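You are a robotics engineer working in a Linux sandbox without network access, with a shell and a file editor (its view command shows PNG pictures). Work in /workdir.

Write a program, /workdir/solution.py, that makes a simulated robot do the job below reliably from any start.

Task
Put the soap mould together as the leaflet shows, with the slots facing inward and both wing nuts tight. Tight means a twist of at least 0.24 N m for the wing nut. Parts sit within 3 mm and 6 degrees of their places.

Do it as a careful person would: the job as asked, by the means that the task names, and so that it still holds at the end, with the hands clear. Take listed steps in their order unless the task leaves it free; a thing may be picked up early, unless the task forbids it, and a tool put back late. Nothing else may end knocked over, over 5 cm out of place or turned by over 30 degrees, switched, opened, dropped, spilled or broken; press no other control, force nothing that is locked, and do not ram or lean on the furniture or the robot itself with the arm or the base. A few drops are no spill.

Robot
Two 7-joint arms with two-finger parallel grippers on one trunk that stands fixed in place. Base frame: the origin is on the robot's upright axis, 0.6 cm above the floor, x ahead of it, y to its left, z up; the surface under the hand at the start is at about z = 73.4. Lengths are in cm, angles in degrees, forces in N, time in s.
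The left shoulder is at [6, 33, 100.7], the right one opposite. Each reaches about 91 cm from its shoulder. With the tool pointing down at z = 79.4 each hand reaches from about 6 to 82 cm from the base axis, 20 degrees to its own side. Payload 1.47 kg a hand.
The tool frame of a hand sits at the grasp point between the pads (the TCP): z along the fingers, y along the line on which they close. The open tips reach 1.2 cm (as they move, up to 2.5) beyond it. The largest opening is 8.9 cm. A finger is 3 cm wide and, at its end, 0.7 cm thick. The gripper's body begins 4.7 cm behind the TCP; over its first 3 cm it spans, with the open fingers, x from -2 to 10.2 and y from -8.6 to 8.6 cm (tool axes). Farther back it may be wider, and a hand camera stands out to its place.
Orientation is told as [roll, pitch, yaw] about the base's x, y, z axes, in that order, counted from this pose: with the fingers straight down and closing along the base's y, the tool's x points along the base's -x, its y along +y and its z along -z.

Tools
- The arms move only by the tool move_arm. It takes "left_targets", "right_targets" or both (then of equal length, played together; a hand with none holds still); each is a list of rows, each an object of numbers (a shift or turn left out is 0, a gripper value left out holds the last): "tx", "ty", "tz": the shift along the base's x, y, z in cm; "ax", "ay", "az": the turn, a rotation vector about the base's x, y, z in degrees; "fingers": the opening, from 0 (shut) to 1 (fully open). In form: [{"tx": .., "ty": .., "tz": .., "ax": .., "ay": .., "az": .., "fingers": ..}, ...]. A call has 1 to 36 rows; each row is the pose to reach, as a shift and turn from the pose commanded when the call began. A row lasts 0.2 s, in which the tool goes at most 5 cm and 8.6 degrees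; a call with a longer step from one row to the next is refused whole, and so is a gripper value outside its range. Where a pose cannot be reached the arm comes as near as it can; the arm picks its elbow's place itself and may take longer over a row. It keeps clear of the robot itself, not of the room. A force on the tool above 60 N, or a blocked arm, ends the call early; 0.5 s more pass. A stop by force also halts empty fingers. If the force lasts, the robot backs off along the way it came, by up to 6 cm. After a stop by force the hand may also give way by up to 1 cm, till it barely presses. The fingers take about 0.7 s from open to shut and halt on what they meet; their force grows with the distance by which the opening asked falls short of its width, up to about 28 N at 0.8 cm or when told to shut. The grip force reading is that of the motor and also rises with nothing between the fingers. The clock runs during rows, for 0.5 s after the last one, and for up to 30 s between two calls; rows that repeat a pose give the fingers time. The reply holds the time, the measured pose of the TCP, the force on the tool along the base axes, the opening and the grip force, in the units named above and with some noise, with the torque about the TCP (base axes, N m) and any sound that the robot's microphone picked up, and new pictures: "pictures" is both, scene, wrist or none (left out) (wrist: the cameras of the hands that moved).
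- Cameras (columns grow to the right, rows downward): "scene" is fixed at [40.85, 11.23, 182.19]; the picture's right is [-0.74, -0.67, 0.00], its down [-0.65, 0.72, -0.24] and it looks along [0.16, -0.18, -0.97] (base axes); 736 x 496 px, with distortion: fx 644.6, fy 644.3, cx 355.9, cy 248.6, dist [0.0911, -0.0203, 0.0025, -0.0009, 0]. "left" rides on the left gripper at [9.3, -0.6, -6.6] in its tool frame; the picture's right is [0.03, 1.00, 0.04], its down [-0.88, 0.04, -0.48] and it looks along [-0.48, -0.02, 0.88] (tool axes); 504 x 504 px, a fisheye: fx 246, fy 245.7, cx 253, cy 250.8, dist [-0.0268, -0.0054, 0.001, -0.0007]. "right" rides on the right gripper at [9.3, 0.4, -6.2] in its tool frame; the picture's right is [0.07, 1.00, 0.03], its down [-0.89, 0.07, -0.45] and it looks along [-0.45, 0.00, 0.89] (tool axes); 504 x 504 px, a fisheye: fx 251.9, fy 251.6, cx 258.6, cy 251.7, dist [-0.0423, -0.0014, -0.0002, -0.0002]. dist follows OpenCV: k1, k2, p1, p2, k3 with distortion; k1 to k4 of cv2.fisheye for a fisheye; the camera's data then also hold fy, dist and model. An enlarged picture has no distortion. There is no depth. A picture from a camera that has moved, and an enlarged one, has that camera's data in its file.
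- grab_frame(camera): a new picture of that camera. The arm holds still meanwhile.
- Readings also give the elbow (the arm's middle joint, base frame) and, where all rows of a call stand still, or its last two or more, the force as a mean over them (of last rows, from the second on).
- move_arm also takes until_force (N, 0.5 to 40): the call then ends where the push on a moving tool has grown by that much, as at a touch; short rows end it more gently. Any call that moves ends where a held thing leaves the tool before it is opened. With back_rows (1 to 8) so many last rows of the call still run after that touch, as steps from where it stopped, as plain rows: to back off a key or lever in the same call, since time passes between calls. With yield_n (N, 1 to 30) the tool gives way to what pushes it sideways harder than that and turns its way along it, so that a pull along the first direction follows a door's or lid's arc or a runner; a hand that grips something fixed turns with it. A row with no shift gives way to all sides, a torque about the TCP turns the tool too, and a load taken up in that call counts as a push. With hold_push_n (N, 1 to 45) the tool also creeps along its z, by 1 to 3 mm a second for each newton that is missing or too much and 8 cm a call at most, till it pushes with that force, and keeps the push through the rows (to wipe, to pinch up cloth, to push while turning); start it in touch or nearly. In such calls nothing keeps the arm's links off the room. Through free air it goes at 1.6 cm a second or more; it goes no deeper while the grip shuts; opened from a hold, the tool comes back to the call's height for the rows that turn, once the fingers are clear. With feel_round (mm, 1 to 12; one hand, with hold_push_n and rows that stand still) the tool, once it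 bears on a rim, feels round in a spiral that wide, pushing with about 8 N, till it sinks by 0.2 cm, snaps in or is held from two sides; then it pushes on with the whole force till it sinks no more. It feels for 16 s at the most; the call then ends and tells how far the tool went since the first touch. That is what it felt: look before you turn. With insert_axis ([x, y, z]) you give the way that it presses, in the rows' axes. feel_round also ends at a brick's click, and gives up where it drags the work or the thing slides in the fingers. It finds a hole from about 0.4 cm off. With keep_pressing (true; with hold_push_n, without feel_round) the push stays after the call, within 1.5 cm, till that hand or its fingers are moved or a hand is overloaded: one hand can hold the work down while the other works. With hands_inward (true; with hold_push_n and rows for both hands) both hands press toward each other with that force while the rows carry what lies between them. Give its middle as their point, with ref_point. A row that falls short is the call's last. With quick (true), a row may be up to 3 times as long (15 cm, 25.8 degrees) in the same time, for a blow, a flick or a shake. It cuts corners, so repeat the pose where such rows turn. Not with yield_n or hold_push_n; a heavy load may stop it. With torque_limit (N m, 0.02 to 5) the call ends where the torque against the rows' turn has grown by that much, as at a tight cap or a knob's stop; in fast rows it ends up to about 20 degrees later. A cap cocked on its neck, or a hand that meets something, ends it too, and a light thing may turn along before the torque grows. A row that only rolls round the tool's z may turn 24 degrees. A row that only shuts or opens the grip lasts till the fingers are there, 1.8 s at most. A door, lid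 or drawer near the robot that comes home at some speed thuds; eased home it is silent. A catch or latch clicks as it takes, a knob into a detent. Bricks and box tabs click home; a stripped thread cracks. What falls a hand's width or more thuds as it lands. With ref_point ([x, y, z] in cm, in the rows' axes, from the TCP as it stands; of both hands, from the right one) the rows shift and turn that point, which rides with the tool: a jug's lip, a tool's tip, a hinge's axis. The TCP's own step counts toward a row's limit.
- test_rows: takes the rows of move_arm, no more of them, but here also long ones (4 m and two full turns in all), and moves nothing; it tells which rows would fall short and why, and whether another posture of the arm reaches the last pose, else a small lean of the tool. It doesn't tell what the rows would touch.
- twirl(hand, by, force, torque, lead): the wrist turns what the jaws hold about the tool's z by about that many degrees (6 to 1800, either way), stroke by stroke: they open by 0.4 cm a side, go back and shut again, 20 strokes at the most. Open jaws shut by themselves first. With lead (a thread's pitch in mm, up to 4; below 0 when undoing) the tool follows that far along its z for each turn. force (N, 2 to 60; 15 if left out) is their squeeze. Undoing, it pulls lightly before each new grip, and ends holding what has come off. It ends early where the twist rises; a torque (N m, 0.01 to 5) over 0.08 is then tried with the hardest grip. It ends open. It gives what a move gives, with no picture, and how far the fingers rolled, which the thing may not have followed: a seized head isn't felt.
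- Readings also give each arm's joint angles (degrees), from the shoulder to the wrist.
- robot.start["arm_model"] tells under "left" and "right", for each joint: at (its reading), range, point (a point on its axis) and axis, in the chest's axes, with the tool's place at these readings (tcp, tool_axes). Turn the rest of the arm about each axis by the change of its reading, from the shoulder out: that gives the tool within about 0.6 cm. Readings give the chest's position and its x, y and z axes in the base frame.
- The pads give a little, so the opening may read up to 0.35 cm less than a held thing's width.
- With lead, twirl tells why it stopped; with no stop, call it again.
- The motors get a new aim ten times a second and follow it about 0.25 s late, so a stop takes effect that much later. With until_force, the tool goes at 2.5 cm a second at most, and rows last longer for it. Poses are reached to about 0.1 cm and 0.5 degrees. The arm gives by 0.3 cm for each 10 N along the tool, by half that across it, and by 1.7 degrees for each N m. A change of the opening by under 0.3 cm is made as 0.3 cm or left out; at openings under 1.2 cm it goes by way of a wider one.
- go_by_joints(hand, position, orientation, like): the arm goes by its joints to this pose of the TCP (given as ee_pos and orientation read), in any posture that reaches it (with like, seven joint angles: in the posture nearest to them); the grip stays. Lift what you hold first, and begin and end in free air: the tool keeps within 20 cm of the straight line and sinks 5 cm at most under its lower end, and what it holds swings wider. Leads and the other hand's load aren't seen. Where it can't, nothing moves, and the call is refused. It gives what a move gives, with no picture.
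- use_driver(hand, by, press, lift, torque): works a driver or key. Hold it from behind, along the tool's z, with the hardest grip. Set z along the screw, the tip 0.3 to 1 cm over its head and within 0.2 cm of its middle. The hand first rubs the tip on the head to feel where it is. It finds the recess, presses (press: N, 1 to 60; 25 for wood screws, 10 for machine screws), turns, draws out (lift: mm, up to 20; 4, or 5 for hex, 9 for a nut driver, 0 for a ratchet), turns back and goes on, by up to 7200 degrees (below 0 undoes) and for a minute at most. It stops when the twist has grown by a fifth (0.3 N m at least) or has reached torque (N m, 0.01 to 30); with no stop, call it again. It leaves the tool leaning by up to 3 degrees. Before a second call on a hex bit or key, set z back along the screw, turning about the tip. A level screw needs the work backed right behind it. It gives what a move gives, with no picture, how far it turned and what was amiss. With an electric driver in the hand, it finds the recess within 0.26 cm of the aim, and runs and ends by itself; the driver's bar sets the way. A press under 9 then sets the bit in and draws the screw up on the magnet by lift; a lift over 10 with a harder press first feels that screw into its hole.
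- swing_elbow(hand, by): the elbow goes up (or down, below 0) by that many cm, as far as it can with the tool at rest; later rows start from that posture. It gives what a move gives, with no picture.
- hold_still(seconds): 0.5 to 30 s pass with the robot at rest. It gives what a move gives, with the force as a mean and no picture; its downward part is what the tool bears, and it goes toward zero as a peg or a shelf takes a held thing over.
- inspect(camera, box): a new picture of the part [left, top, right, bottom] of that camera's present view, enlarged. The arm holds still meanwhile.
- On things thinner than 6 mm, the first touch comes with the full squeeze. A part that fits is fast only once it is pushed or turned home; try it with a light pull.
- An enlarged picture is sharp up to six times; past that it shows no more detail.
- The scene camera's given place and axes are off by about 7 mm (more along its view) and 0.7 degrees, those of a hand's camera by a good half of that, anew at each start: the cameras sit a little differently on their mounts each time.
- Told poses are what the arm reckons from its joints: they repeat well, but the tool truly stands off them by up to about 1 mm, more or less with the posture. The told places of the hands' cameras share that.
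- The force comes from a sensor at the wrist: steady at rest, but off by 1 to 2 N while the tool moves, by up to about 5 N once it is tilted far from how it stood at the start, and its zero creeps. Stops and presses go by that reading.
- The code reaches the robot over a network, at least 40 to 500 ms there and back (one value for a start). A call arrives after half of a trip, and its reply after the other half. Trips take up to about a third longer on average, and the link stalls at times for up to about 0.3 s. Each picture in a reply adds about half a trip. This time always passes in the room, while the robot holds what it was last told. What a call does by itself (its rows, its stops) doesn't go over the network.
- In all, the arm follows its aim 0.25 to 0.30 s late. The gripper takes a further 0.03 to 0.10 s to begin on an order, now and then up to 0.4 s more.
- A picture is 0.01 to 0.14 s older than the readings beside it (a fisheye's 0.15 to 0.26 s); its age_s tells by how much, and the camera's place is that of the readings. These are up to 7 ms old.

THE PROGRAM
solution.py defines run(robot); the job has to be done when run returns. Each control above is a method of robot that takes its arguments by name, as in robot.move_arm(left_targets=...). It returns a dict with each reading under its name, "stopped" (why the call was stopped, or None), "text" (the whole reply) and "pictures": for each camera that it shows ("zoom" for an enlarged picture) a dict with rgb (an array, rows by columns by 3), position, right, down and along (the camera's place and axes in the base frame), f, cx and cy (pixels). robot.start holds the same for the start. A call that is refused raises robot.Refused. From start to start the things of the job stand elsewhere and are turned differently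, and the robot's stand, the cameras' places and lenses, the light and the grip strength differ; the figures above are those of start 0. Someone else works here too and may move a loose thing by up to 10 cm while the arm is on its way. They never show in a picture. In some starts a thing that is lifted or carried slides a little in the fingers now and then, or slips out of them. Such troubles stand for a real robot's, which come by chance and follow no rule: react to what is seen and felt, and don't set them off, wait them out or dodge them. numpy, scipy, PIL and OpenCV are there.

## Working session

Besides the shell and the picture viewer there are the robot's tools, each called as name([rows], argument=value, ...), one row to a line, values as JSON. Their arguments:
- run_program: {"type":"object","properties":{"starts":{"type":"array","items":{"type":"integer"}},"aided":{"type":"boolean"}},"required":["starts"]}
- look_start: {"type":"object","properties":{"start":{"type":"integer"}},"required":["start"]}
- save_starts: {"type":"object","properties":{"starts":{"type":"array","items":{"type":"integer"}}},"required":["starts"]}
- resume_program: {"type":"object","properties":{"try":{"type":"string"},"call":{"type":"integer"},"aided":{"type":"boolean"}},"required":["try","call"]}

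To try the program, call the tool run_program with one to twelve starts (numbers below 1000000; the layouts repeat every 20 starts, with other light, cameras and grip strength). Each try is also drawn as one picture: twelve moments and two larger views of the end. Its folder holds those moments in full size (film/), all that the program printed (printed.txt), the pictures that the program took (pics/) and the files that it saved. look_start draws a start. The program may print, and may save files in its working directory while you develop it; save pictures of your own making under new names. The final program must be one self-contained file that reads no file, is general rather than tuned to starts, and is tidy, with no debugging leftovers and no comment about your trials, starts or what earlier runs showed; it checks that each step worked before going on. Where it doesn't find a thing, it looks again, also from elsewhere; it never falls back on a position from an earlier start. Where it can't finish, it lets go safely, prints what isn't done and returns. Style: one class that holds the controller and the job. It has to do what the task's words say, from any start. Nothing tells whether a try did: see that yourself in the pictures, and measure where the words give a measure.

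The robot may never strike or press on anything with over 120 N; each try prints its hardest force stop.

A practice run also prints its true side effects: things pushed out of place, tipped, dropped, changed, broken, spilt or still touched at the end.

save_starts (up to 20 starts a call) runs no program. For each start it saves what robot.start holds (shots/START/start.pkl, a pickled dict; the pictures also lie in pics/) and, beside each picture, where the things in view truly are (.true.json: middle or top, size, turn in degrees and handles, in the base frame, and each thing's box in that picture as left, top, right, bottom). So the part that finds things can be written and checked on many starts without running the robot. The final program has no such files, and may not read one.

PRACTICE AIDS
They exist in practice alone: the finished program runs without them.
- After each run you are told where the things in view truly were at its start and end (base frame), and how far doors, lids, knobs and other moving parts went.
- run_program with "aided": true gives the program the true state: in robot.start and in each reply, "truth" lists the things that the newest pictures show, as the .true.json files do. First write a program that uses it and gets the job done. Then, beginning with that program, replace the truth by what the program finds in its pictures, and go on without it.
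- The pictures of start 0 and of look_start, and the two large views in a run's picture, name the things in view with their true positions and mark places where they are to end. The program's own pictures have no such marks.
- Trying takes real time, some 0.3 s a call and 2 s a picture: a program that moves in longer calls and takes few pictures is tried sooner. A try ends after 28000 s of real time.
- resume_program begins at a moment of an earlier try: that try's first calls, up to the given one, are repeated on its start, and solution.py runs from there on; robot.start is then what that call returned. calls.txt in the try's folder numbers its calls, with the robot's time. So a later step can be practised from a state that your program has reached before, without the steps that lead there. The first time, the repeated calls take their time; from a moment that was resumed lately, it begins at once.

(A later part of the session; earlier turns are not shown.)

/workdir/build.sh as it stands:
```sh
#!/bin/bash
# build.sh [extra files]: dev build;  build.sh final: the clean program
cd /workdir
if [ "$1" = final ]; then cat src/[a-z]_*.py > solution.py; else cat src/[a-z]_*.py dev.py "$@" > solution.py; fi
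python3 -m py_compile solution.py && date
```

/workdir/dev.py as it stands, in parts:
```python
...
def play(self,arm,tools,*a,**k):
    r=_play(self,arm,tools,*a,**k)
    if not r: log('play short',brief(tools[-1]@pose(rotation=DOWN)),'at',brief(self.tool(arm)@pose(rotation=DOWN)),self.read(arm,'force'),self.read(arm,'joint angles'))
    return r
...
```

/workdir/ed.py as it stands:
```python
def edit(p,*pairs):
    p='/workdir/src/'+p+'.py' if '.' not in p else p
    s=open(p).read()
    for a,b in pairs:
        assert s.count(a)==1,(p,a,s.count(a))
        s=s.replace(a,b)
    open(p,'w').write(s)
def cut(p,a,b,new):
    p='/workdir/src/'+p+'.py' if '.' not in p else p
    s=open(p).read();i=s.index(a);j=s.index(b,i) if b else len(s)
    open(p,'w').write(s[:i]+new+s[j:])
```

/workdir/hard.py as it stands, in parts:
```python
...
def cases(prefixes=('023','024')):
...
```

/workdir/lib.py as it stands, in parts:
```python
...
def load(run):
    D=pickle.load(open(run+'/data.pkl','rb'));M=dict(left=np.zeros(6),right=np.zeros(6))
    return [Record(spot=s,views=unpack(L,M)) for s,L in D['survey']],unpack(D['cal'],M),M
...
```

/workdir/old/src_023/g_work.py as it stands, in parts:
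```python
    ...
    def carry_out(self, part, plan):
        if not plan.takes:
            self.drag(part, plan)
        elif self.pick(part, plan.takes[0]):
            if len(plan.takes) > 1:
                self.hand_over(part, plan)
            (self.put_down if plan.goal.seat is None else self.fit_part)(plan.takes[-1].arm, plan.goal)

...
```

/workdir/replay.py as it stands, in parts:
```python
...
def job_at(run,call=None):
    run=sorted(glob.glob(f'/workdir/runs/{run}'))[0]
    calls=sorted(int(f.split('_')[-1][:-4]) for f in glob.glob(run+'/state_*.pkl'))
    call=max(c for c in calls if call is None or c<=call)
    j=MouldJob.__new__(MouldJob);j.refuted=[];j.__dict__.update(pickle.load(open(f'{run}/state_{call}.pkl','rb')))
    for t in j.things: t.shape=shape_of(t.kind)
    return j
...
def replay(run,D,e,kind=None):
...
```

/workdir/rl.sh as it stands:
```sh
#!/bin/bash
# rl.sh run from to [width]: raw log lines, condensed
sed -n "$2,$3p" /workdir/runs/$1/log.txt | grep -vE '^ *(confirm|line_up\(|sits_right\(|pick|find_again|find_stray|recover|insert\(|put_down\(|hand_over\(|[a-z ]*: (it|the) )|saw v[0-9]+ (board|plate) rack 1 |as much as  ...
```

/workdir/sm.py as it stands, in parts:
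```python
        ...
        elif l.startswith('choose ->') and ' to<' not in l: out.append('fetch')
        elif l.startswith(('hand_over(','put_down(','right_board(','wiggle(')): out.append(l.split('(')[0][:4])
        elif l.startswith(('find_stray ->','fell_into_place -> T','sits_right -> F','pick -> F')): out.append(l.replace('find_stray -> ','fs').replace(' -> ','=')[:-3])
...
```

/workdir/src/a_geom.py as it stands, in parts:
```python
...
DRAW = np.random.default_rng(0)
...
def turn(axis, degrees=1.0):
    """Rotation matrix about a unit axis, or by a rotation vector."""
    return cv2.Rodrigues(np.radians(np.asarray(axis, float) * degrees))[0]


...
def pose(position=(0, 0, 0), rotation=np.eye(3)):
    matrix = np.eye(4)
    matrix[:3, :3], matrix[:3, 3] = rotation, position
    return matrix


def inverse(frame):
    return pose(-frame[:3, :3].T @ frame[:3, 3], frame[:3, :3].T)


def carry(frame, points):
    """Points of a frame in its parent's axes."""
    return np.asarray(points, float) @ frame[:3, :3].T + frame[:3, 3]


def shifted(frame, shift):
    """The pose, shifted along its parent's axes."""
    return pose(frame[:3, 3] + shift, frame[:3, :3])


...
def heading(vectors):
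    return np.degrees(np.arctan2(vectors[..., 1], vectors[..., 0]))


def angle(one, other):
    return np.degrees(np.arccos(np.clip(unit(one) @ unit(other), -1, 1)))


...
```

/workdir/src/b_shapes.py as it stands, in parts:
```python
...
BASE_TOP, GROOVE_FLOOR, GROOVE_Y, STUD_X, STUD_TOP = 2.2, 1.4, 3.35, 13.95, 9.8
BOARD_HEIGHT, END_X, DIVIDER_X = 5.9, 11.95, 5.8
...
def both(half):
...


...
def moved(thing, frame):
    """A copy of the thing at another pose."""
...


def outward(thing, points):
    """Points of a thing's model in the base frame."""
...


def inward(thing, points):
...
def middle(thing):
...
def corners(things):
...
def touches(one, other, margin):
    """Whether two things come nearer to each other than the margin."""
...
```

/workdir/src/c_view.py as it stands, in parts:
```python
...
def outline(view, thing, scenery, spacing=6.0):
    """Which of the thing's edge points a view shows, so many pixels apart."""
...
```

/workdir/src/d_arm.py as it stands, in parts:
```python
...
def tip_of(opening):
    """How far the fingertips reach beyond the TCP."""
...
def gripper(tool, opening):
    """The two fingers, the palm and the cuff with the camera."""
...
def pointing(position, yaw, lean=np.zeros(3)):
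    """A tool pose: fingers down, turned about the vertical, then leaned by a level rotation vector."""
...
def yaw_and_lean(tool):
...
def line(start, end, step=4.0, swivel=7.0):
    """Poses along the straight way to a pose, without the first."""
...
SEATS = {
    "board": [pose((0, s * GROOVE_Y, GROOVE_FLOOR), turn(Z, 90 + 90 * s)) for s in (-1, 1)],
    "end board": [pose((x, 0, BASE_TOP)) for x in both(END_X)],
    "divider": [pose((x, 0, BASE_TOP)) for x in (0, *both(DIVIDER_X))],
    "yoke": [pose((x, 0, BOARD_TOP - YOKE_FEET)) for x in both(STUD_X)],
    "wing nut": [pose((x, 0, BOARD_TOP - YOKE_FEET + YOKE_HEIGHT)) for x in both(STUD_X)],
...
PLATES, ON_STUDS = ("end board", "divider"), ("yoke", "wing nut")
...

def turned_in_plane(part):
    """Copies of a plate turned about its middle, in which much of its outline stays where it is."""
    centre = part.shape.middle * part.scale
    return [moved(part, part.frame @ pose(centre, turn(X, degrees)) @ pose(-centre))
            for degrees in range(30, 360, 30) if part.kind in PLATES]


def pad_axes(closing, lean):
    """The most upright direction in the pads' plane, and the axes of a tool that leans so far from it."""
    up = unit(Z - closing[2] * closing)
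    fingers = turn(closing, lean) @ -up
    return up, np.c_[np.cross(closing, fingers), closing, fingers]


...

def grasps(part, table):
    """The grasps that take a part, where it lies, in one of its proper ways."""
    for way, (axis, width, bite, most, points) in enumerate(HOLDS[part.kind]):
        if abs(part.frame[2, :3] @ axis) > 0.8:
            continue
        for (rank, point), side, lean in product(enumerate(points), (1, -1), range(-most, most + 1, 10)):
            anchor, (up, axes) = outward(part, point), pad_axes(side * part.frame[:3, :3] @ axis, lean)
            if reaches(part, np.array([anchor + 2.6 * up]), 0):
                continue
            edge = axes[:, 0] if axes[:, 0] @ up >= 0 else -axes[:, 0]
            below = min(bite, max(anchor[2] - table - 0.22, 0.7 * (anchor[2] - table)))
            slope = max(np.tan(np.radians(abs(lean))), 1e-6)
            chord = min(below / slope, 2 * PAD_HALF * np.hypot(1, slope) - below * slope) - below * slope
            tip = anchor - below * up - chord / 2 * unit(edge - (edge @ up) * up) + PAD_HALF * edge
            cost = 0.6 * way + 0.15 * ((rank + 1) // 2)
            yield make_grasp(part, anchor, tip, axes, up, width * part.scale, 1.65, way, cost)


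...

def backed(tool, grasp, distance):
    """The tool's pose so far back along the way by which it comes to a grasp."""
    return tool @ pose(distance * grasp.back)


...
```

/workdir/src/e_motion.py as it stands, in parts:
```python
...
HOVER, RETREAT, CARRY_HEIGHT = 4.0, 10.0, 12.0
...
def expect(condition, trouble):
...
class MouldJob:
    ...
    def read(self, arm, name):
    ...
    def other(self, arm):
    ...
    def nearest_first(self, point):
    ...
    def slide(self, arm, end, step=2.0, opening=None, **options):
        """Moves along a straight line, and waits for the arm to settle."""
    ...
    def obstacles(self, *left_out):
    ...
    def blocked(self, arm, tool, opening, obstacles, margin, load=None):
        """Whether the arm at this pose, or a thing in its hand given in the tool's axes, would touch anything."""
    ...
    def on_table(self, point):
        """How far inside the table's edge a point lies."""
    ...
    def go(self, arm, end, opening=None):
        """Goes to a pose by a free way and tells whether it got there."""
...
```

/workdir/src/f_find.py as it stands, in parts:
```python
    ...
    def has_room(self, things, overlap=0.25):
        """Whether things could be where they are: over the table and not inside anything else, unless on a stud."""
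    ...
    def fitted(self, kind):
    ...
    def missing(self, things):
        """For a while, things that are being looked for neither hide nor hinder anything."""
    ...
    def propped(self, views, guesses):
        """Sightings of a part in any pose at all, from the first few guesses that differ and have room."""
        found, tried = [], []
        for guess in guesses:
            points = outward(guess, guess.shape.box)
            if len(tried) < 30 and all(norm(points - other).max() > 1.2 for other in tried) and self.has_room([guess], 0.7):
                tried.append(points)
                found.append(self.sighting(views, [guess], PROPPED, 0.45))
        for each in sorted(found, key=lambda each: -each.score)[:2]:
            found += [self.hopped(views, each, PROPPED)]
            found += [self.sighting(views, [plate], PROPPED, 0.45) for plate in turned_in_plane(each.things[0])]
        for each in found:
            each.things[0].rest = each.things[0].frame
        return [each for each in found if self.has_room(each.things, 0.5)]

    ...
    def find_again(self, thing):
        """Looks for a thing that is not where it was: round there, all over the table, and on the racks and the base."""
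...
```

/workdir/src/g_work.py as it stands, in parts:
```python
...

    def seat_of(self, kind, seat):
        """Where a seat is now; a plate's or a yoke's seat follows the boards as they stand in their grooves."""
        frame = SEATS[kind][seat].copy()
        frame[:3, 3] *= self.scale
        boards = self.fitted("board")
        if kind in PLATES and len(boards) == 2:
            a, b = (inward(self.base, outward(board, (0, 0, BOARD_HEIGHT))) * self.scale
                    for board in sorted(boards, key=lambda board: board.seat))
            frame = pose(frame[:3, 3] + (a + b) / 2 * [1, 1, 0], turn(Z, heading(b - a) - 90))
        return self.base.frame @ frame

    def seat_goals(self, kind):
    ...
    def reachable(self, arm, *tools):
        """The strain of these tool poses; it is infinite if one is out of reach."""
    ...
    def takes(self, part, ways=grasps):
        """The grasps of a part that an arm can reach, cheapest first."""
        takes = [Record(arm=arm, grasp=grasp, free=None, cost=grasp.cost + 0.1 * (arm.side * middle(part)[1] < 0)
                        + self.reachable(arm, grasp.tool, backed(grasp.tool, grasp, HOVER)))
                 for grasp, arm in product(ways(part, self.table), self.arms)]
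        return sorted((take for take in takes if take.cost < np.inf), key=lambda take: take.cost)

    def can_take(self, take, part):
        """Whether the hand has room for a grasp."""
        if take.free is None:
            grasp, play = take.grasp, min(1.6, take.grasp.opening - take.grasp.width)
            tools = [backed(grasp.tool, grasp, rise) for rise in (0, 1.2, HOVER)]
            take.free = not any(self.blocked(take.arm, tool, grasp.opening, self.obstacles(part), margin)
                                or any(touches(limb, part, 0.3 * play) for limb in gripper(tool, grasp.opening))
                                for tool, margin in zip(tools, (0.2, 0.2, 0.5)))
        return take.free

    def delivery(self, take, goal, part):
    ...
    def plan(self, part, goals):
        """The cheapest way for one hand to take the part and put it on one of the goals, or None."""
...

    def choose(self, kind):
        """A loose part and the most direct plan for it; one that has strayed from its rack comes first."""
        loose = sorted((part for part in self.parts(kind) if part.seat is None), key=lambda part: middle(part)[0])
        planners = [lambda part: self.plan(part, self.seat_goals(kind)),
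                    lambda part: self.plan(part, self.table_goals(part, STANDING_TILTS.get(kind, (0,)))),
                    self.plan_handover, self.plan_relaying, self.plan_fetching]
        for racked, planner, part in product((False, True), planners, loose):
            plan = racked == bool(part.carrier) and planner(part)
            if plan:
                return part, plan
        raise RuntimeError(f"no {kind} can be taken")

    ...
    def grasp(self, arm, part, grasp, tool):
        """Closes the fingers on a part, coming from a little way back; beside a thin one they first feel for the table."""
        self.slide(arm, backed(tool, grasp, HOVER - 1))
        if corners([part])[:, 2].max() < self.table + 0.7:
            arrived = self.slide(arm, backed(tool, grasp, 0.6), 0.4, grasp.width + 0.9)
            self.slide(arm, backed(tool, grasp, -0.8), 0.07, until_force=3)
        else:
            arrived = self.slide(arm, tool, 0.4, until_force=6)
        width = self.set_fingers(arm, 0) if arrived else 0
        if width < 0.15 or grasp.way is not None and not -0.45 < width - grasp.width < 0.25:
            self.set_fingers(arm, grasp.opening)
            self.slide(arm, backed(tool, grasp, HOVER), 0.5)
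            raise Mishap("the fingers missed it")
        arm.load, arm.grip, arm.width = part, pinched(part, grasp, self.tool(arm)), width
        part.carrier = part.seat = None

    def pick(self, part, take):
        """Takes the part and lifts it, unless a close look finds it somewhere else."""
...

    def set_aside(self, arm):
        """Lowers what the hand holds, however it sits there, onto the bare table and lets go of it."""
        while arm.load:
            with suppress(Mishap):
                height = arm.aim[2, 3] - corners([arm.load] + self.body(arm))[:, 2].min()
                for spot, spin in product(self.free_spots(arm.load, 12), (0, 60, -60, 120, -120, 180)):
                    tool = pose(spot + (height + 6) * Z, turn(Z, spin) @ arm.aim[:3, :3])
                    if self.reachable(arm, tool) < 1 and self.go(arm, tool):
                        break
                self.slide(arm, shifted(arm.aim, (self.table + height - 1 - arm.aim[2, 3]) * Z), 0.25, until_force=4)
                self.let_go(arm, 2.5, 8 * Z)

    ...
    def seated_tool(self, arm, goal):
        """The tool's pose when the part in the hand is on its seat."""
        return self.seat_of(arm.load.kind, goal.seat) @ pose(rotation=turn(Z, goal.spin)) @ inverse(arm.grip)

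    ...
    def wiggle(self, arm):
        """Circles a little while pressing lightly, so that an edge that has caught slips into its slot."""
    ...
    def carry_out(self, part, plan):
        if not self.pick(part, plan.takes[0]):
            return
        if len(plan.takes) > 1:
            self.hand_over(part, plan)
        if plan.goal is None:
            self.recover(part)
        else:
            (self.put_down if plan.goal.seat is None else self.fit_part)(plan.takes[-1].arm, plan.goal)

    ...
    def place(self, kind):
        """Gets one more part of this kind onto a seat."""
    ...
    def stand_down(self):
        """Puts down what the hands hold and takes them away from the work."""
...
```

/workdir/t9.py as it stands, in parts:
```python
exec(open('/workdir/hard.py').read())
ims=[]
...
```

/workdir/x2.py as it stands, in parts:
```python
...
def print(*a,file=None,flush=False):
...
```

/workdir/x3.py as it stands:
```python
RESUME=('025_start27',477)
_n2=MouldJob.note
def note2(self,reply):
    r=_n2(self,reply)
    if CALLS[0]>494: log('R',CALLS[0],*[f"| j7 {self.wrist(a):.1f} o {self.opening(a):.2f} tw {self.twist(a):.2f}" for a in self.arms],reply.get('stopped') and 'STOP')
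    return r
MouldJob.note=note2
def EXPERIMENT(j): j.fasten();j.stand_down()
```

View /workdir/v/a.png

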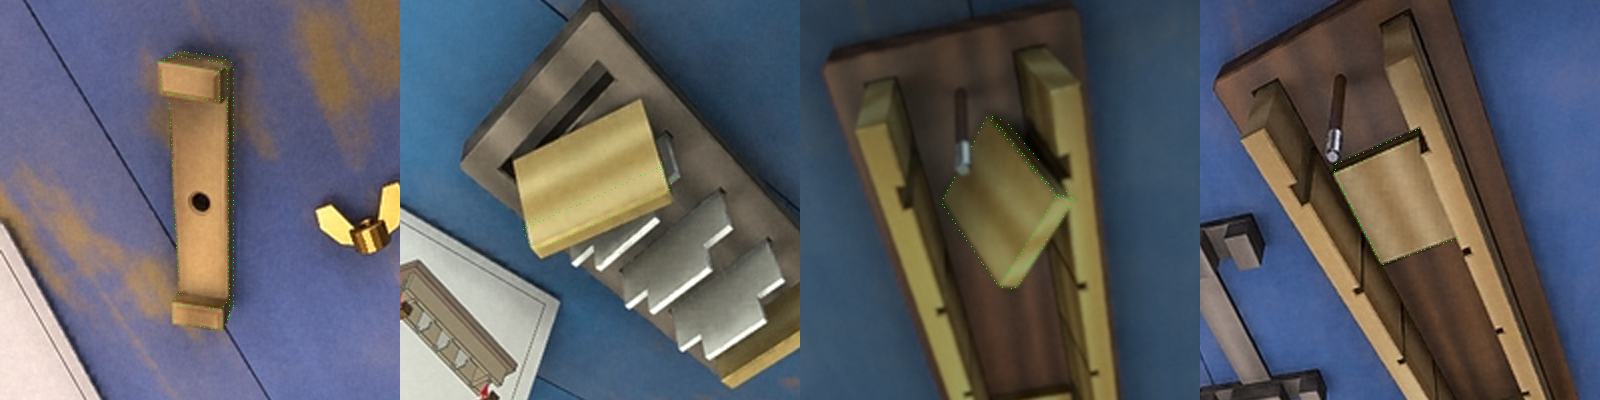

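```bash
cd /workdir && python3 - <<'E'
exec(open('/workdir/ed.py').read())
cut('d_arm','def turned_in_plane(','def pad_axes(','''def look_alikes(part):
    """Copies of a plate, turned in its plane or shifted by its thickness, which share much of its outline."""
    centre, thickness = part.shape.middle * part.scale, 2 * part.shape.high[0] * part.scale
    steps = [pose(centre, turn(X, degrees)) @ pose(-centre) for degrees in range(30, 360, 30)]
    return [moved(part, part.frame @ step) for step in steps + [pose(x * X) for x in both(thickness)] if part.kind in PLATES]


''')
edit('f_find',('turned_in_plane(','look_alikes('))
edit('d_arm',('''def backed(''','''def poses_behind(part, way):
    """Tool poses, drawn at random, with the shut fingers low behind a part as seen along a way; the plainest first."""
    for spread in np.linspace(0, 1, 300) ** 0.5:
        tip, lean = middle(part) + spread * DRAW.uniform(-1.3, 1.3, 3), spread * DRAW.uniform(-45, 45, 3) * [1, 1, 0]
        tool = pointing(tip, heading(way) + 30 * DRAW.integers(12), lean) @ pose(-tip_of(0) * Z)
        tool = shifted(tool, (corners([part])[:, 2].min() + 0.3 - corners(gripper(tool, 0))[:, 2].min()) * Z)
        tools = [shifted(tool, -distance * way) for distance in np.arange(0, 9, 0.3)]
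        free = (tool for tool in tools if not any(touches(limb, part, 0.25) for limb in gripper(tool, 0)))
        yield from (tool for tool in islice(free, 1) if tool is not tools[0])


def backed('''))
edit('g_work',('''            tools = [backed(grasp.tool, grasp, rise) for rise in (0, 1.2, HOVER)]
            take.free = not any(self.blocked(take.arm, tool, grasp.opening, self.obstacles(part), margin)
                                or any(touches(limb, part, 0.3 * play) for limb in gripper(tool, grasp.opening))
                                for tool, margin in zip(tools, (0.2, 0.2, 0.5)))
''','''            tools = [backed(grasp.tool, grasp, rise) for rise in (0, 1.2, HOVER)]
            take.free = not (any(self.blocked(take.arm, tool, grasp.opening, self.obstacles(part), margin)
                                 or any(touches(limb, part, 0.3 * play) for limb in gripper(tool, grasp.opening))
                                 for tool, margin in zip(tools, (0.2, 0.2, 0.5)))
                             or self.blocked(take.arm, grasp.tool, grasp.width, self.obstacles(part), -0.1))
'''),('"""Whether the hand has room for a grasp."""','"""Whether the hand has room to come to a grasp and to close on nothing but the part."""'),
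('''    def choose(self, kind):''','''    def frees(self, part, shift):
        """Whether a part can slide so far, and be taken there."""
        way = [moved(part, frame) for frame in line(part.frame, shifted(part.frame, shift), 1.0)]
        with self.missing([part]):
            return (self.on_table(middle(way[-1])) > 5 and all(self.has_room([each], 0.5) for each in way)
                    and all(any(self.can_take(take, end) for take in self.takes(end)) for end in way[-2:]))

    def plan_pushing(self, part):
        """A way to push a part out of a tight place with the shut fingers, or None."""
        for length, yaw in product((4, 6, 9), range(0, 360, 30)):
            way = self.base.frame[:3, :3] @ turn(Z, yaw) @ X
            for tool in poses_behind(part, way) if self.frees(part, length * way) else []:
                tools = [tool @ pose(-HOVER * Z), tool] + line(tool, shifted(tool, (length + 0.4) * way), 1.0)
                for arm in self.nearest_first(middle(part)):
                    if self.reachable(arm, *tools) < 2 and not any(
                            self.blocked(arm, each, 0, self.obstacles(part), 0.15) for each in tools):
                        return Record(takes=[], arm=arm, tools=tools)
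        return None

    def choose(self, kind):'''),
('self.plan_relaying, self.plan_fetching]','self.plan_relaying, self.plan_fetching, self.plan_pushing]'),
('''        if width < 0.15 or grasp.way is not None and not -0.45 < width - grasp.width < 0.25:''',
'''        least, most = (0, grasp.width + 0.5) if grasp.way is None else (grasp.width - 0.45, grasp.width + 0.25)
        if not max(0.15, least) < width < most:'''),
('''    def set_aside(self, arm):''','''    def push(self, part, arm, tools):
        """Sets the shut fingers behind a part and pushes it gently along."""
        above, behind, *_, end = tools
        expect(self.go(arm, above, 0), "the hand did not get to it")
        if self.slide(arm, behind, 0.3, until_force=3):
            self.slide(arm, end, 0.4, until_force=4)
            part.frame = shifted(part.frame, arm.aim[:3, 3] - behind[:3, 3])
        self.slide(arm, arm.aim @ pose(-HOVER * Z), 1.0)

    def set_aside(self, arm):'''),
('''        if not self.pick(part, plan.takes[0]):
            return
        if len(plan.takes) > 1:''','''        if not plan.takes:
            self.push(part, plan.arm, plan.tools)
        elif not self.pick(part, plan.takes[0]):
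            return
        if len(plan.takes) > 1:'''),('Record(takes=[], arm=arm, tools=tools)','Record(takes=[], goal=None, arm=arm, tools=tools)'),
('''    def seat_of(self, kind, seat):
        """Where a seat is now; a plate's or a yoke's seat follows the boards as they stand in their grooves."""
        frame = SEATS[kind][seat].copy()
        frame[:3, 3] *= self.scale
        boards = self.fitted("board")
        if kind in PLATES and len(boards) == 2:
            a, b = (inward(self.base, outward(board, (0, 0, BOARD_HEIGHT))) * self.scale
                    for board in sorted(boards, key=lambda board: board.seat))
            frame = pose(frame[:3, 3] + (a + b) / 2 * [1, 1, 0], turn(Z, heading(b - a) - 90))
        return self.base.frame @ frame
''','''    def seat_of(self, kind, seat):
        """Where a seat is now."""
        frame = SEATS[kind][seat]
        return self.base.frame @ pose(frame[:3, 3] * self.scale, frame[:3, :3])

    def slots_offset(self):
        """How far the mouths of the slots are shifted and turned, as the boards stand in their grooves."""
        a, b = (inward(self.base, outward(board, (0, 0, BOARD_HEIGHT))) * self.scale
                for board in sorted(self.fitted("board"), key=lambda board: board.seat))
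        return pose((a + b) / 2 * [1, 1, 0], turn(Z, heading(b - a) - 90))
'''),
('''        return self.seat_of(arm.load.kind, goal.seat) @ pose(rotation=turn(Z, goal.spin)) @ inverse(arm.grip)''',
'''        offset = self.slots_offset() if arm.load.kind in PLATES else pose()
        return self.seat_of(arm.load.kind, goal.seat) @ offset @ pose(rotation=turn(Z, goal.spin)) @ inverse(arm.grip)'''))
s=open('/workdir/hard.py').read()
s+='''if 'PUSH' in os.environ:
    for name,n,j,p in cases(sys.argv[1:]):
        q=inward(j.base,middle(p))
        if abs(q[0])>17 or abs(q[1])>6 or p.kind=='board': continue
        t0=time.time();plan=j.plan_pushing(p);B=inverse(j.base.frame)
        print(name,n,p.kind,q.round(1),plan and (plan.arm.name,carry(B@plan.tools[1],tip_of(0)*Z).round(1),carry(B@plan.tools[-1],tip_of(0)*Z).round(1),np.round(yaw_and_lean(B@plan.tools[1])[0]),(B@plan.tools[1])[:3,2].round(2)),f'{time.time()-t0:.0f}s',flush=True)
'''
open('/workdir/hard.py','w').write(s)
E
grep -n "seat_of\|takes" dev.py mock*.py x3.py | cut -c1-200; PUSH=1 OMP_NUM_THREADS=1 timeout 550 python3 hard.py 024 027;  OMP_NUM_THREADS=1 timeout 550 python3 t10.py 027_57:69
```

```text
dev.py:16:        if 'takes' in d: return 'plan('+' ~ '.join(f"{t.arm.name} w{t.grasp.way} pt{t.grasp.point} at{brief(t.grasp.tool@pose(rotation=DOWN))}" for t in x.takes)+(f" to{brief(x.goal.frame@in
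mock.py:81:    s=k[0]+'~'.join(f"{t.arm.name[0].upper()}{chr(39)*(4 if t.grasp.way is None else t.grasp.way)}{lean(t.grasp.tool):.0f}" for t in p.takes)
mock.py:82:    return s+('!' if p.goal is None else f">{lean(p.goal.frame@inverse(p.takes[0].grasp.grip)):.0f}" if p.goal.seat is None else '')
mock2.py:25:            T=j.takes(part);err=f'none {middle(part)[:2]} {euler(part.frame)[2]:.0f} '+str(len(T))+str(dict(Counter(m.kind[:2]+'-'+o.kind for t in T for o in j.obstacles(part) for m in gri
024_start0 369 divider [ 5.  -0.2  7.5] ('right', array([ 2.4, -4.6,  7.6]), array([ 4.6, -0.8,  7.6]), np.float64(-120.0), array([ 0.,  0., -1.])) 0s
024_start10 669 wing nut [-15.9   0.5   3.3] ('right', array([-16.5,  -3.1,   3.2]), array([-16.5,   3.3,   3.2]), np.float64(90.0), array([ 0.47,  0.26, -0.84])) 6s
024_start7 550 wing nut [-15.7  -1.1   2.2] None 0s
027_start41 145 end board [-7.3 -0.4  2.8] None 48s
027_start43 309 divider [ 7.8 -0.1  3.9] None 12s
027_start45 618 wing nut [11.8 -2.7  6.1] None 12s
027_start46 162 end board [ 8.3 -0.1  2.8] None 47s
027_start57 (69, 75) end board True [0.44 0.39 0.39 0.32] [69.5  7.5 78.5] [  -1.   24. -123.] (array([-0.7, -1.1,  0.1]), 24) 12s
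  spot [68.6  4.4 73.9] [((72.1, 19.8, 76.9), 0), ((68.8, 6.4, 78.6), 24)]
```

```bash
cd /workdir && cat > t12.py <<'E'
exec(open('/workdir/hard.py').read())
from collections import Counter
for name,n,j,p in cases(['027_start41','027_start46']):
    q=inward(j.base,middle(p));way=-np.sign(q[0])*j.base.frame[:3,0]
    print(name,[j.frees(p,l*way) for l in (4,6,9)],inward(j.base,corners([p])).min(0),inward(j.base,corners([p])).max(0))
    for yaw in (0,90):
      for lean in (0,10,20,25,30,35,40,50):
        tool=pointing(middle(p),heading(way)+yaw,lean*np.cross(Z,way))@pose(-tip_of(0)*Z)
        tool=shifted(tool,(max(j.table+2.2*j.scale,corners([p])[:,2].min())+.3-corners(gripper(tool,0))[:,2].min())*Z)
        while any(touches(l,p,.25) for l in gripper(tool,0)): tool=shifted(tool,-.3*way)
        print(' ',yaw,lean,inward(j.base,carry(tool,tip_of(0)*Z)).round(1),{m.kind+'-'+o.kind for o in j.obstacles(p) for m,x in zip(gripper(tool,0),(0,0,.4,.8)) if touches(m,o,.15+x)},[round(j.reachable(a,tool),1) for a in j.arms])
E
timeout 200 python3 t12.py | sed 's/np.float64//g'
```

```text
027_start41 [True, True, True] [-10.444  -2.959   2.221] [-4.13   2.194  3.437]
  0 0 [-12.4  -0.4   2.7] {'finger-board', 'finger-base', 'palm-base'} [(0.5), 0.0]
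  0 10 [-12.4  -0.4   3. ] {'finger-board', 'finger-base'} [(0.1), 0.0]
  0 20 [-12.8  -0.4   3.2] {'finger-board', 'finger-base'} [(0.0), 0.0]
  0 25 [-12.8  -0.4   3.4] {'finger-board', 'finger-base'} [(0.2), 0.0]
  0 30 [-12.8  -0.4   3.5] {'finger-board', 'finger-base'} [(0.6), (0.0)]
  0 35 [-12.8  -0.4   3.6] {'finger-board', 'finger-base'} [(0.8), (0.0)]
  0 40 [-12.8  -0.4   3.7] {'finger-board', 'finger-base', 'palm-board', 'cuff-board'} [(0.7), (0.0)]
  0 50 [-12.8  -0.4   3.9] {'finger-board', 'finger-base', 'palm-board', 'cuff-board'} [(0.3), (0.1)]
  90 0 [-11.5  -0.4   2.7] {'finger-base', 'palm-base'} [(0.4), 0.0]
  90 10 [-11.5  -0.4   2.8] {'finger-base'} [(0.0), 0.0]
  90 20 [-11.8  -0.4   2.9] {'finger-base'} [(0.0), 0.0]
  90 25 [-11.8  -0.4   3. ] {'palm-board'} [(0.3), 0.0]
  90 30 [-11.8  -0.4   3. ] {'palm-board'} [(0.6), 0.0]
  90 35 [-11.8  -0.4   3.1] {'palm-board'} [(0.8), 0.0]
  90 40 [-12.8  -0.4   3.1] {'palm-board'} [(0.8), 0.0]
  90 50 [-13.1  -0.4   3.2] {'palm-board'} [(0.3), 0.0]
027_start46 [False, False, False] [ 5.085 -2.73   2.104] [11.435  2.504  3.422]
  0 0 [13.4 -0.1  2.6] {'finger-board', 'finger-base', 'palm-base'} [0.0, 0.0]
  0 10 [13.7 -0.1  2.9] {'finger-board', 'finger-base'} [0.0, (0.0)]
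  0 20 [13.7 -0.1  3.2] {'finger-board', 'finger-base'} [(0.1), (0.3)]
  0 25 [13.7 -0.1  3.3] {'finger-board', 'finger-base'} [(0.1), (0.4)]
  0 30 [13.7 -0.1  3.5] {'finger-board', 'finger-base'} [(0.2), (0.4)]
  0 35 [13.7 -0.1  3.6] {'finger-board', 'finger-base'} [(0.3), (0.3)]
  0 40 [13.7 -0.1  3.7] {'finger-board', 'finger-base', 'palm-board', 'cuff-board'} [(0.3), (0.2)]
  0 50 [14.  -0.1  3.9] {'finger-board', 'finger-base', 'palm-board', 'cuff-board'} [(0.4), (0.0)]
  90 0 [12.8 -0.1  2.6] {'finger-base', 'palm-base'} [(0.5), (0.0)]
  90 10 [12.8 -0.1  2.8] {'finger-base'} [(0.1), (0.2)]
  90 20 [12.8 -0.1  2.9] {'finger-base'} [(0.0), (1.6)]
  90 25 [13.1 -0.1  2.9] {'finger-base', 'palm-board'} [0.0, inf]
  90 30 [13.1 -0.1  3. ] {'finger-base', 'palm-board'} [0.0, inf]
  90 35 [13.1 -0.1  3. ] {'finger-base', 'palm-board'} [0.0, (1.3)]
  90 40 [14.  -0.1  3.1] {'finger-base', 'palm-board'} [0.0, (0.6)]
  90 50 [14.4 -0.1  3.2] {'finger-base', 'palm-board'} [0.0, (0.0)]
```

```bash
cd /workdir && ./rl.sh 023_start5 191 201 200; sed -n 10,22p dev.py | cut -c1-330; grep -n "for name in\|for n in" dev.py | cut -c1-300
```

```text
drag(divider<[54.34 42.36 75.98][-15.1 -88. 15.8]>, drag(left <[51.76 41.89 79.02][. . -29.3]> [5.23 -2.94 .])) t=631 call=336
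play short <[51.76 41.89 78.22][. . -29.3]> at <[51.8 41.86 78.64][.1 -.1 -29.2]> [.1 .4 1.] [7.4 17.3 -18.2 129.3 9.4 34.4 133.]
NOT SEEN v117 divider 1 .26/24 moved [. . .] [. . .] TRUE [-2.41 -6.19 -1.09]
NOT SEEN v119 divider 1 .00/0 moved [. . .] [. . .] TRUE [-2.41 -6.19 -1.09]
NOT SEEN v121 divider 1 .00/0 moved [. . .] [. . .] TRUE [-2.41 -6.19 -1.09]
NOT SEEN v123 divider 1 .00/0 moved [. . .] [. . .] TRUE [-2.41 -6.19 -1.09]
    if isinstance(x,(float,np.floating)): return f"{x:.3g}"
    if isinstance(x,Record):
        d=x.__dict__
        if 'shoulder' in d: return x.name
        if 'kind' in d: return x.kind+brief(x.frame)
        if 'tones' in d: return f"v{x.n}"
        if 'takes' in d: return 'plan('+' ~ '.join(f"{t.arm.name} w{t.grasp.way} pt{t.grasp.point} at{brief(t.grasp.tool@pose(rotation=DOWN))}" for t in x.takes)+(f" to{brief(x.goal.frame@inverse(x.takes[-1].grasp.grip)@pose(rotation=DOWN))} seat {x.goal.seat} cost {x.cost:.2f})" if x.goal else ')')
        return '_'
    if isinstance(x,(list,tuple)): return '['+' '.join(map(brief,x[:4]))+(' ..' if len(x)>4 else '')+']'
    return str(x)
_mv=make_view
def make_view(picture,stance):
    v=_mv(picture,stance); v.n=len(DUMP['views'])
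98:for n in ('place','pick','insert','put_down','line_up','confirm','run_down','tighten','find_again','hand_over','find_stray','reach_wings','fasten','sits_right','stand_down','recover','right_board','wiggle'): trace(n)
```

```bash
cd /workdir && python3 - <<'E'
exec(open('/workdir/ed.py').read())
cut('d_arm','def poses_behind(','def backed(','''def lies_flat(part):
    return part.kind in PLATES and abs(part.frame[2, 0]) > 0.8


def pushing_poses(part, way):
    """Poses, drawn at random, from which the shut fingers move a part along a way: on a flat plate, or else behind it."""
    for spread in np.linspace(0, 1, 30 if lies_flat(part) else 300) ** 0.5:
        tip, lean = middle(part) + spread * DRAW.uniform(-1.3, 1.3, 3), spread * DRAW.uniform(-45, 45, 3) * [1, 1, 0]
        tool = pointing(tip, heading(way) + 30 * DRAW.integers(12), lean / (1 + 2 * lies_flat(part))) @ pose(-tip_of(0) * Z)
        tool = shifted(tool, (corners([part])[:, 2].min() + 0.3 - corners(gripper(tool, 0))[:, 2].min()) * Z)
        tools = [shifted(tool, distance * (Z if lies_flat(part) else -way)) for distance in np.arange(0, 9, 0.3)]
        free = (tool for tool in tools if not any(touches(limb, part, 0.25) for limb in gripper(tool, 0)))
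        yield from (tool for tool in islice(free, 1) if tool is not tools[0])


''')
cut('g_work','    def push(self','    def set_aside(','''    def push(self, part, arm, tools):
        """Sets the shut fingers on or behind a part and moves it gently along."""
        above, start, *_, end = tools
        shift = end[:3, 3] - start[:3, 3]
        expect(self.go(arm, above, 0), "the hand did not get to it")
        if lies_flat(part):
            self.slide(arm, start @ pose(Z), 0.25, until_force=3)
            self.play(arm, [arm.aim] * 3 + line(arm.aim, shifted(arm.aim, shift), 0.4), hold_push_n=4)
            arm.aim, arm.trust = self.tool(arm), 1
        elif self.slide(arm, start, 0.3, until_force=3):
            self.slide(arm, end, 0.4, until_force=4)
        part.frame = shifted(part.frame, shift)
        self.slide(arm, arm.aim @ pose(-HOVER * Z), 1.0)

''')
s=open('/workdir/dev.py').read().replace("'right_board','wiggle')","'right_board','wiggle','push')");open('/workdir/dev.py','w').write(s)
s=open('/workdir/sm.py').read().replace("'wiggle(')","'wiggle(','push(')");open('/workdir/sm.py','w').write(s)
E
cat > t12.py <<'E'
exec(open('/workdir/hard.py').read())
from collections import Counter
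for name,n,j,p in cases(['027_start43','027_start46','024_start7']):
    q=inward(j.base,middle(p));way=-np.sign(q[0])*j.base.frame[:3,0]*(1 if p.kind in PLATES else -1)
    with j.missing([p]):
      for l in (0,2,4,6,8):
        e=moved(p,shifted(p.frame,l*way));T=j.takes(e)
        print(name,l,j.has_room([e],.5),len(T),sum(j.can_take(t,e) for t in T),dict(Counter(m.kind[:2]+'-'+o.kind for t in T[:] if t.grasp.way==1 and angle(t.grasp.tool[:3,2],-Z)<12 for o in j.obstacles(p) for m in gripper(t.grasp.tool,t.grasp.opening) if touches(m,o,.2))))
E
timeout 300 python3 t12.py
```

```text
024_start7 0 False 40 0 {'fi-base': 11, 'fi-board': 11, 'fi-end board': 11, 'fi-yoke': 11, 'pa-base': 4}
024_start7 2 True 41 0 {'fi-base': 12, 'pa-base': 8, 'fi-board': 12, 'fi-end board': 4, 'fi-yoke': 12}
024_start7 4 True 37 0 {'fi-base': 4, 'pa-base': 8, 'fi-yoke': 12}
024_start7 6 True 31 8 {}
024_start7 8 True 24 8 {}
027_start43 0 True 13 0 {}
027_start43 2 True 13 0 {}
027_start43 4 True 13 0 {}
027_start43 6 True 12 0 {}
027_start43 8 True 10 0 {}
027_start46 0 True 226 0 {'fi-base': 40, 'pa-base': 28, 'fi-board': 60}
027_start46 2 True 226 0 {'fi-base': 40, 'fi-board': 60}
027_start46 4 True 226 0 {'fi-board': 60, 'fi-base': 16}
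027_start46 6 True 226 0 {'fi-board': 60, 'fi-base': 16}
027_start46 8 True 226 0 {'fi-board': 60, 'fi-base': 16}
```

```bash
cd /workdir && python3 - <<'E'
exec(open('/workdir/ed.py').read())
edit('g_work',('''        """The grasps of a part that an arm can reach, cheapest first."""
''','''        """The grasps of a part that an arm can reach, cheapest first."""
        lowest = corners([part])[:, 2].min()
        floor = lowest if abs(lowest - self.table - BASE_TOP) < 0.4 else self.table
'''),('product(ways(part, self.table), self.arms)','product(ways(part, floor), self.arms)'),
('''        if corners([part])[:, 2].max() < self.table + 0.7:''','''        if np.ptp(corners([part])[:, 2]) < 0.7 and not self.other(arm).load:'''),
('''            return (self.on_table(middle(way[-1])) > 5 and all(self.has_room([each], 0.5) for each in way)
                    and all(any(self.can_take(take, end) for take in self.takes(end)) for end in way[-2:]))''',
'''            return (self.on_table(middle(way[-1])) > 5 and all(self.has_room([each], 0.5) for each in way[1:]) and any(
                self.can_take(take, way[-2]) for ways in (grasps, rough_grasps) for take in self.takes(way[-2], ways)[:300]))'''))
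s=open('/workdir/src/d_arm.py').read()
a=s.index('def grasps(');b=s.index('def lies_flat')
s=s[:a]+s[a:b].replace('table','floor')+s[b:];open('/workdir/src/d_arm.py','w').write(s)
E
PUSH=1 OMP_NUM_THREADS=1 timeout 550 python3 hard.py 024 027
```

```text
Traceback (most recent call last):
  File "/workdir/hard.py", line 24, in <module>
    t0=time.time();plan=j.plan_pushing(p);B=inverse(j.base.frame)
                        ~~~~~~~~~~~~~~^^^
  File "cls", line 771, in plan_pushing
NameError: name 'poses_behind' is not defined
```

```bash
cd /workdir && sed -i 's/poses_behind/pushing_poses/' src/g_work.py && PUSH=1 OMP_NUM_THREADS=1 timeout 550 python3 hard.py 024 027 | sed 's/array//g;s/np.float64//g'; TOP=1 OMP_NUM_THREADS=1 timeout 100 python3 t10.py 027_57:69
```

```text
024_start0 369 divider [ 5.  -0.2  7.5] ('right', ([ 4.9, -0.2,  8.2]), ([8.8, 2. , 8.2]), (120.0), ([ 0.,  0., -1.])) 4s
024_start10 669 wing nut [-15.9   0.5   3.3] ('right', ([-16.8,  -2.3,   3.4]), ([-16.8,   4.1,   3.4]), (-180.0), ([ 0.52, -0.12, -0.85])) 25s
024_start7 550 wing nut [-15.7  -1.1   2.2] None 16s
027_start41 145 end board [-7.3 -0.4  2.8] ('right', ([-7.2, -0.4,  3.8]), ([-2.8, -0.4,  3.8]), (180.0), ([-0., -0., -1.])) 0s
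027_start43 309 divider [ 7.8 -0.1  3.9] ('left', ([ 8.2, -0.8,  6. ]), ([ 1.8, -0.8,  6. ]), (-90.0), ([-0.01,  0.1 , -1.  ])) 18s
027_start45 618 wing nut [11.8 -2.7  6.1] None 52s
027_start46 162 end board [ 8.3 -0.1  2.8] ('left', ([7.7, 0.1, 3.5]), ([3.3, 0.1, 3.5]), (-0.0), ([-0.  ,  0.01, -1.  ])) 14s
027_start57 (69, 75) end board True [0.44 0.39 0.39 0.32] [69.5  7.5 78.5] [  -1.   24. -123.] (array([-0.7, -1.1,  0.1]), 24) 13s
  spot [68.6  4.4 73.9] [((72.1, 19.8, 76.9), 0), ((68.8, 6.4, 78.6), 24)]
0.44 [69.5  7.5 78.5] [-179.  -24.   57.]
0.39 [69.6  7.4 78.6] [ -2. -23.  57.]
0.39 [69.6  7.4 78.6] [ -2. -23.  57.]
0.32 [69.3  7.6 78.8] [111. -19.  58.]
0.31 [77.7  6.5 81.4] [-59. -26. -30.]
0.31 [77.7  6.5 81.4] [-59. -26. -30.]
0.3 [70.1  7.5 78.7] [-13. -13.  62.]
0.27 [77.7  6.2 81. ] [ 34. -31. -27.]
```

View /workdir/v/a.png

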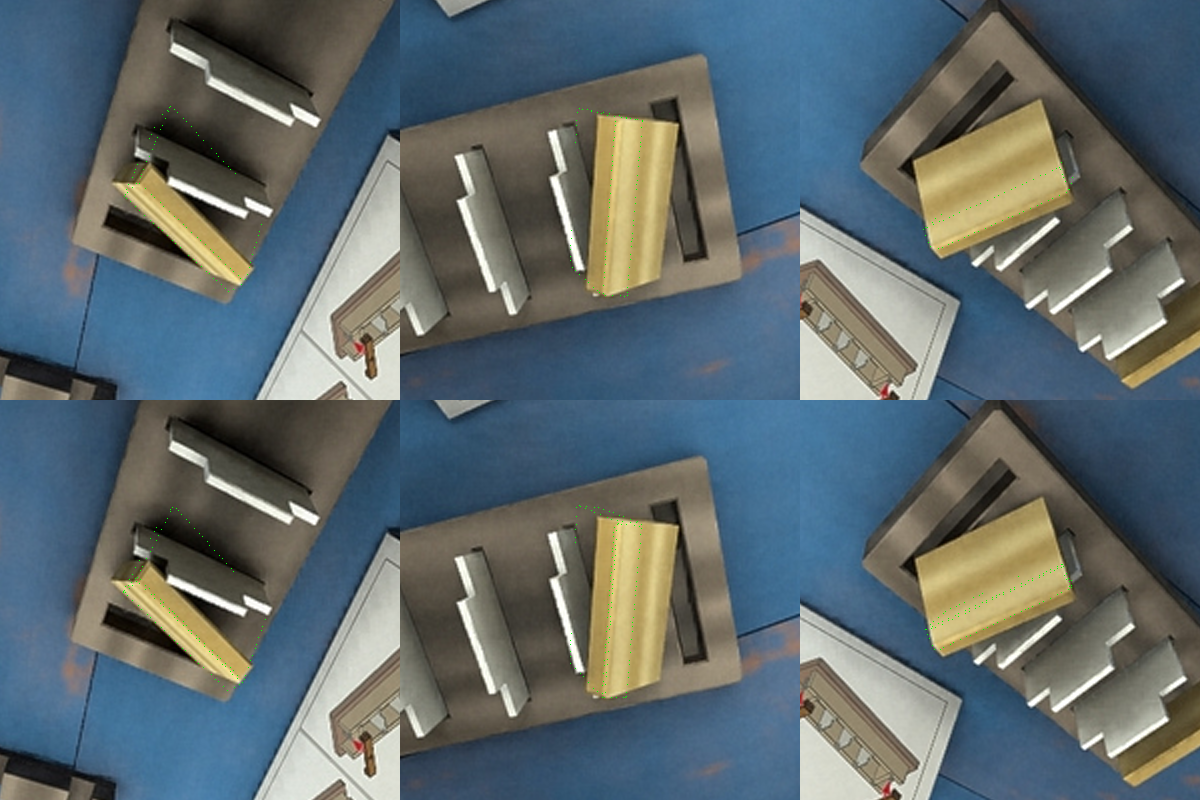

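```bash
cd /workdir && python3 - <<'E'
exec(open('/workdir/ed.py').read())
cut('d_arm','def look_alikes(','def pad_axes(','''def look_alikes(part):
    """Copies of a plate, turned in its plane or tilted about its top, which share much of its outline."""
    normal, top = part.frame[:3, 0], max(corners([part]), key=lambda corner: corner[2])
    turns = ([(middle(part), turn(normal, degrees)) for degrees in range(30, 360, 30)]
             + [(top, turn(np.cross(normal, Z) * degrees)) for degrees in both(25) + both(50)])
    return [moved(part, pose(pivot, rotation) @ pose(-pivot) @ part.frame) for pivot, rotation in turns if part.kind in PLATES]


''')
E
OMP_NUM_THREADS=1 timeout 100 python3 t10.py 027_57:69; sed -n '/^def run/,$p' dev.py | cut -c1-260; cat x3.py; for r in 41 43 45 46; do grep -m1 -A1 "GAVE UP" runs/027_start$r/log.txt | tr '\n' ' '; ls runs/027_start$r/state_*.pkl | sed 's/.*state_//;s/.pkl//' | sort -n | tr '\n' ' ' | cut -c1-130; echo; done
```

```text
027_start57 (69, 75) end board True [0.57 0.44 0.41 0.4 ] [68.9  6.5 78.7] [-0. 23. 56.] (array([-0.1, -0.1, -0.1]), 24) 13s
  spot [68.6  4.4 73.9] [((72.1, 19.8, 76.9), 0), ((68.8, 6.4, 78.6), 24)]
def run(robot):
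    global JOB
    if 'RESUME' in globals():
        JOB=MouldJob.__new__(MouldJob); JOB.__dict__.update(pickle.load(open(f'/workdir/runs/{RESUME[0]}/state_{RESUME[1]}.pkl','rb')))
        JOB.robot=robot; JOB.survey=[]; JOB.reading={**JOB.reading,**robot.start}; CALLS[0]=RESUME[1]; MouldJob.take_stock=lambda j:None
    else: JOB=MouldJob(robot)
    try:
        if 'EXPERIMENT' in globals(): EXPERIMENT(JOB)
        else: JOB.run()
    except Exception:
        log(traceback.format_exc()); print(traceback.format_exc()[-120:])
    finally:
        DUMP['blue']={a.name:a.blue for a in JOB.arms};DUMP['final']=snap(); pickle.dump(DUMP,open('dump.pkl','wb'))
RESUME=('025_start27',477)
_n2=MouldJob.note
def note2(self,reply):
    r=_n2(self,reply)
    if CALLS[0]>494: log('R',CALLS[0],*[f"| j7 {self.wrist(a):.1f} o {self.opening(a):.2f} tw {self.twist(a):.2f}" for a in self.arms],reply.get('stopped') and 'STOP')
    return r
MouldJob.note=note2
def EXPERIMENT(j): j.fasten();j.stand_down()
 GAVE UP end board RuntimeError('no end board can be taken')  stand_down() t=626 call=256 cpu=157 101 134 164 222 261 401 457 1755 1811 2008 2096 2170 2174 

 GAVE UP divider RuntimeError('no divider can be taken')  stand_down() t=1206 call=551 cpu=330 115 149 236 294 401 487 547 556 1434 1435 1472 1598 1603 

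 GAVE UP wing nut RuntimeError('no wing nut can be taken')  stand_down() t=2378 call=1123 cpu=432 114 145 174 230 284 342 459 516 683 738 913 1129 1130 

 GAVE UP end board RuntimeError('no end board can be taken')  stand_down() t=675 call=286 cpu=259 105 136 163 286 290 533 741 949 1142 1438 1556 1636 1641 
```

```bash
cd /workdir && cat > x4.py <<'E'
def EXPERIMENT(j):
    j.refuted=[];lost=j.screens[2:];j.screens=j.screens[:2];j.things+=lost
    if lost[0].kind=='wing nut': lost[0].frame[:3,3]=(51.7,-8.6,80)
    j.find_again(lost[0]);j.place(lost[0].kind);j.stand_down()
RESUME=('027_start41',261)
E
./build.sh x4.py
```

```text
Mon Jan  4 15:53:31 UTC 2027
```

resume_program(try="027_start41", call=261, aided=true)

```text
start 41: the program ran to its end; ended at 667 s after 0 calls; force stops 0; side effects: none; picture: runs/028_start41/film.png
truly, at the start (base frame, cm): mould base middle [51.7, -4.6, 79.0], turned 103.0 degrees; slotted board middle [64.0, -3.0, 77.8], turned -89.0 degrees; end board middle [64.0, 31.7, 77.2], turned 131.0 degrees; wooden yoke middle [59.0, -37.5, 75.3], turned -25.0 degrees; slotted board middle [69.6, -2.9, 77.8], turned -89.0 degrees; end board middle [74.3, 19.7, 77.2], turned 131.0 degrees; wooden yoke middle [67.5, -46.9, 75.3], turned -77.0 degrees; white divider middle [66.6, 28.7, 78.1], turned 131.0 degrees; white divider middle [69.2, 25.7, 78.1], turned 131.0 degrees; white divider middle [71.7, 22.7, 78.1], turned 131.0 degrees; wing nut middle [39.7, -22.6, 74.9], turned -18.0 degrees; wing nut middle [45.6, -33.2, 74.9], turned -28.0 degrees; board rack middle [66.8, -2.9, 75.3], turned -89.0 degrees
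truly, at the end (base frame, cm): mould base middle [51.7, -4.5, 79.0], turned 103.0 degrees; slotted board middle [48.5, -5.2, 78.3], turned -77.0 degrees; end board middle [49.1, 7.0, 78.8], turned 103.0 degrees; wooden yoke middle [59.0, -37.5, 75.3], turned -25.0 degrees; slotted board middle [54.9, -3.8, 78.3], turned 103.0 degrees; end board middle [53.2, -11.5, 76.8], turned -58.0 degrees; wooden yoke middle [67.5, -46.9, 75.3], turned -77.0 degrees; white divider middle [66.6, 28.7, 78.1], turned 131.0 degrees; white divider middle [69.2, 25.7, 78.1], turned 131.0 degrees; white divider middle [71.8, 22.7, 78.1], turned 131.0 degrees; wing nut middle [39.7, -22.6, 74.9], turned -18.0 degrees; wing nut middle [45.6, -33.2, 74.9], turned -28.0 degrees

    if lost[0].kind=='wing nut': lost[0].frame[:3,3]=(51.7,-8.6,80)
       ~~~~^^^
IndexError: list index out of range
```

```bash
cd /workdir && cat > x4.py <<'E'
def EXPERIMENT(j):
    j.refuted=[];j.things+=j.screens[2:];j.screens=j.screens[:2]
    lost=[p for p in j.things if p.seat is None and getattr(p,'drops',0)]
    if lost[0].kind=='wing nut': lost[0].frame[:3,3]=(51.7,-8.6,80)
    j.find_again(lost[0]);j.place(lost[0].kind);j.stand_down()
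RESUME=('027_start41',261)
E
./build.sh x4.py; cat > t12.py <<'E'
__name__='x';exec(open('/workdir/replay.py').read())
for r,c in (('027_start41',261),('027_start43',556),('027_start45',1129),('027_start46',290)):
    j=job_at(r,c);print([(p.kind,middle(p).round()) for p in j.things+j.screens if p.seat is None and getattr(p,'drops',0)])
E
python3 t12.py
```

```text
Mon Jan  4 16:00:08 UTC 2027
[('end board', array([ 54., -11.,  77.]))]
[('divider', array([49., 15., 77.]))]
[('wing nut', array([45., 17., 80.]))]
[('end board', array([47.,  3., 77.]))]
```

resume_program(try="027_start41", call=261, aided=true)

```text
start 41: the program ran to its end; ended at 944 s after 93 calls; force stops 0; side effects: none; picture: runs/029_start41/film.png
truly, at the start (base frame, cm): mould base middle [51.7, -4.6, 79.0], turned 103.0 degrees; slotted board middle [64.0, -3.0, 77.8], turned -89.0 degrees; end board middle [64.0, 31.7, 77.2], turned 131.0 degrees; wooden yoke middle [59.0, -37.5, 75.3], turned -25.0 degrees; slotted board middle [69.6, -2.9, 77.8], turned -89.0 degrees; end board middle [74.3, 19.7, 77.2], turned 131.0 degrees; wooden yoke middle [67.5, -46.9, 75.3], turned -77.0 degrees; white divider middle [66.6, 28.7, 78.1], turned 131.0 degrees; white divider middle [69.2, 25.7, 78.1], turned 131.0 degrees; white divider middle [71.7, 22.7, 78.1], turned 131.0 degrees; wing nut middle [39.7, -22.6, 74.9], turned -18.0 degrees; wing nut middle [45.6, -33.2, 74.9], turned -28.0 degrees; board rack middle [66.8, -2.9, 75.3], turned -89.0 degrees
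truly, at the end (base frame, cm): mould base middle [51.7, -4.7, 79.0], turned 103.0 degrees; slotted board middle [48.5, -5.4, 78.3], turned -77.0 degrees; end board middle [49.1, 6.9, 78.8], turned 103.0 degrees; wooden yoke middle [59.0, -37.5, 75.3], turned -25.0 degrees; slotted board middle [54.9, -3.9, 78.3], turned 103.0 degrees; end board middle [54.3, -16.2, 78.8], turned -77.0 degrees; wooden yoke middle [67.5, -46.9, 75.3], turned -77.0 degrees; white divider middle [66.6, 28.7, 78.1], turned 131.0 degrees; white divider middle [69.2, 25.7, 78.1], turned 131.0 degrees; white divider middle [71.8, 22.7, 78.1], turned 131.0 degrees; wing nut middle [39.7, -22.6, 74.9], turned -18.0 degrees; wing nut middle [45.6, -33.2, 74.9], turned -28.0 degrees
```

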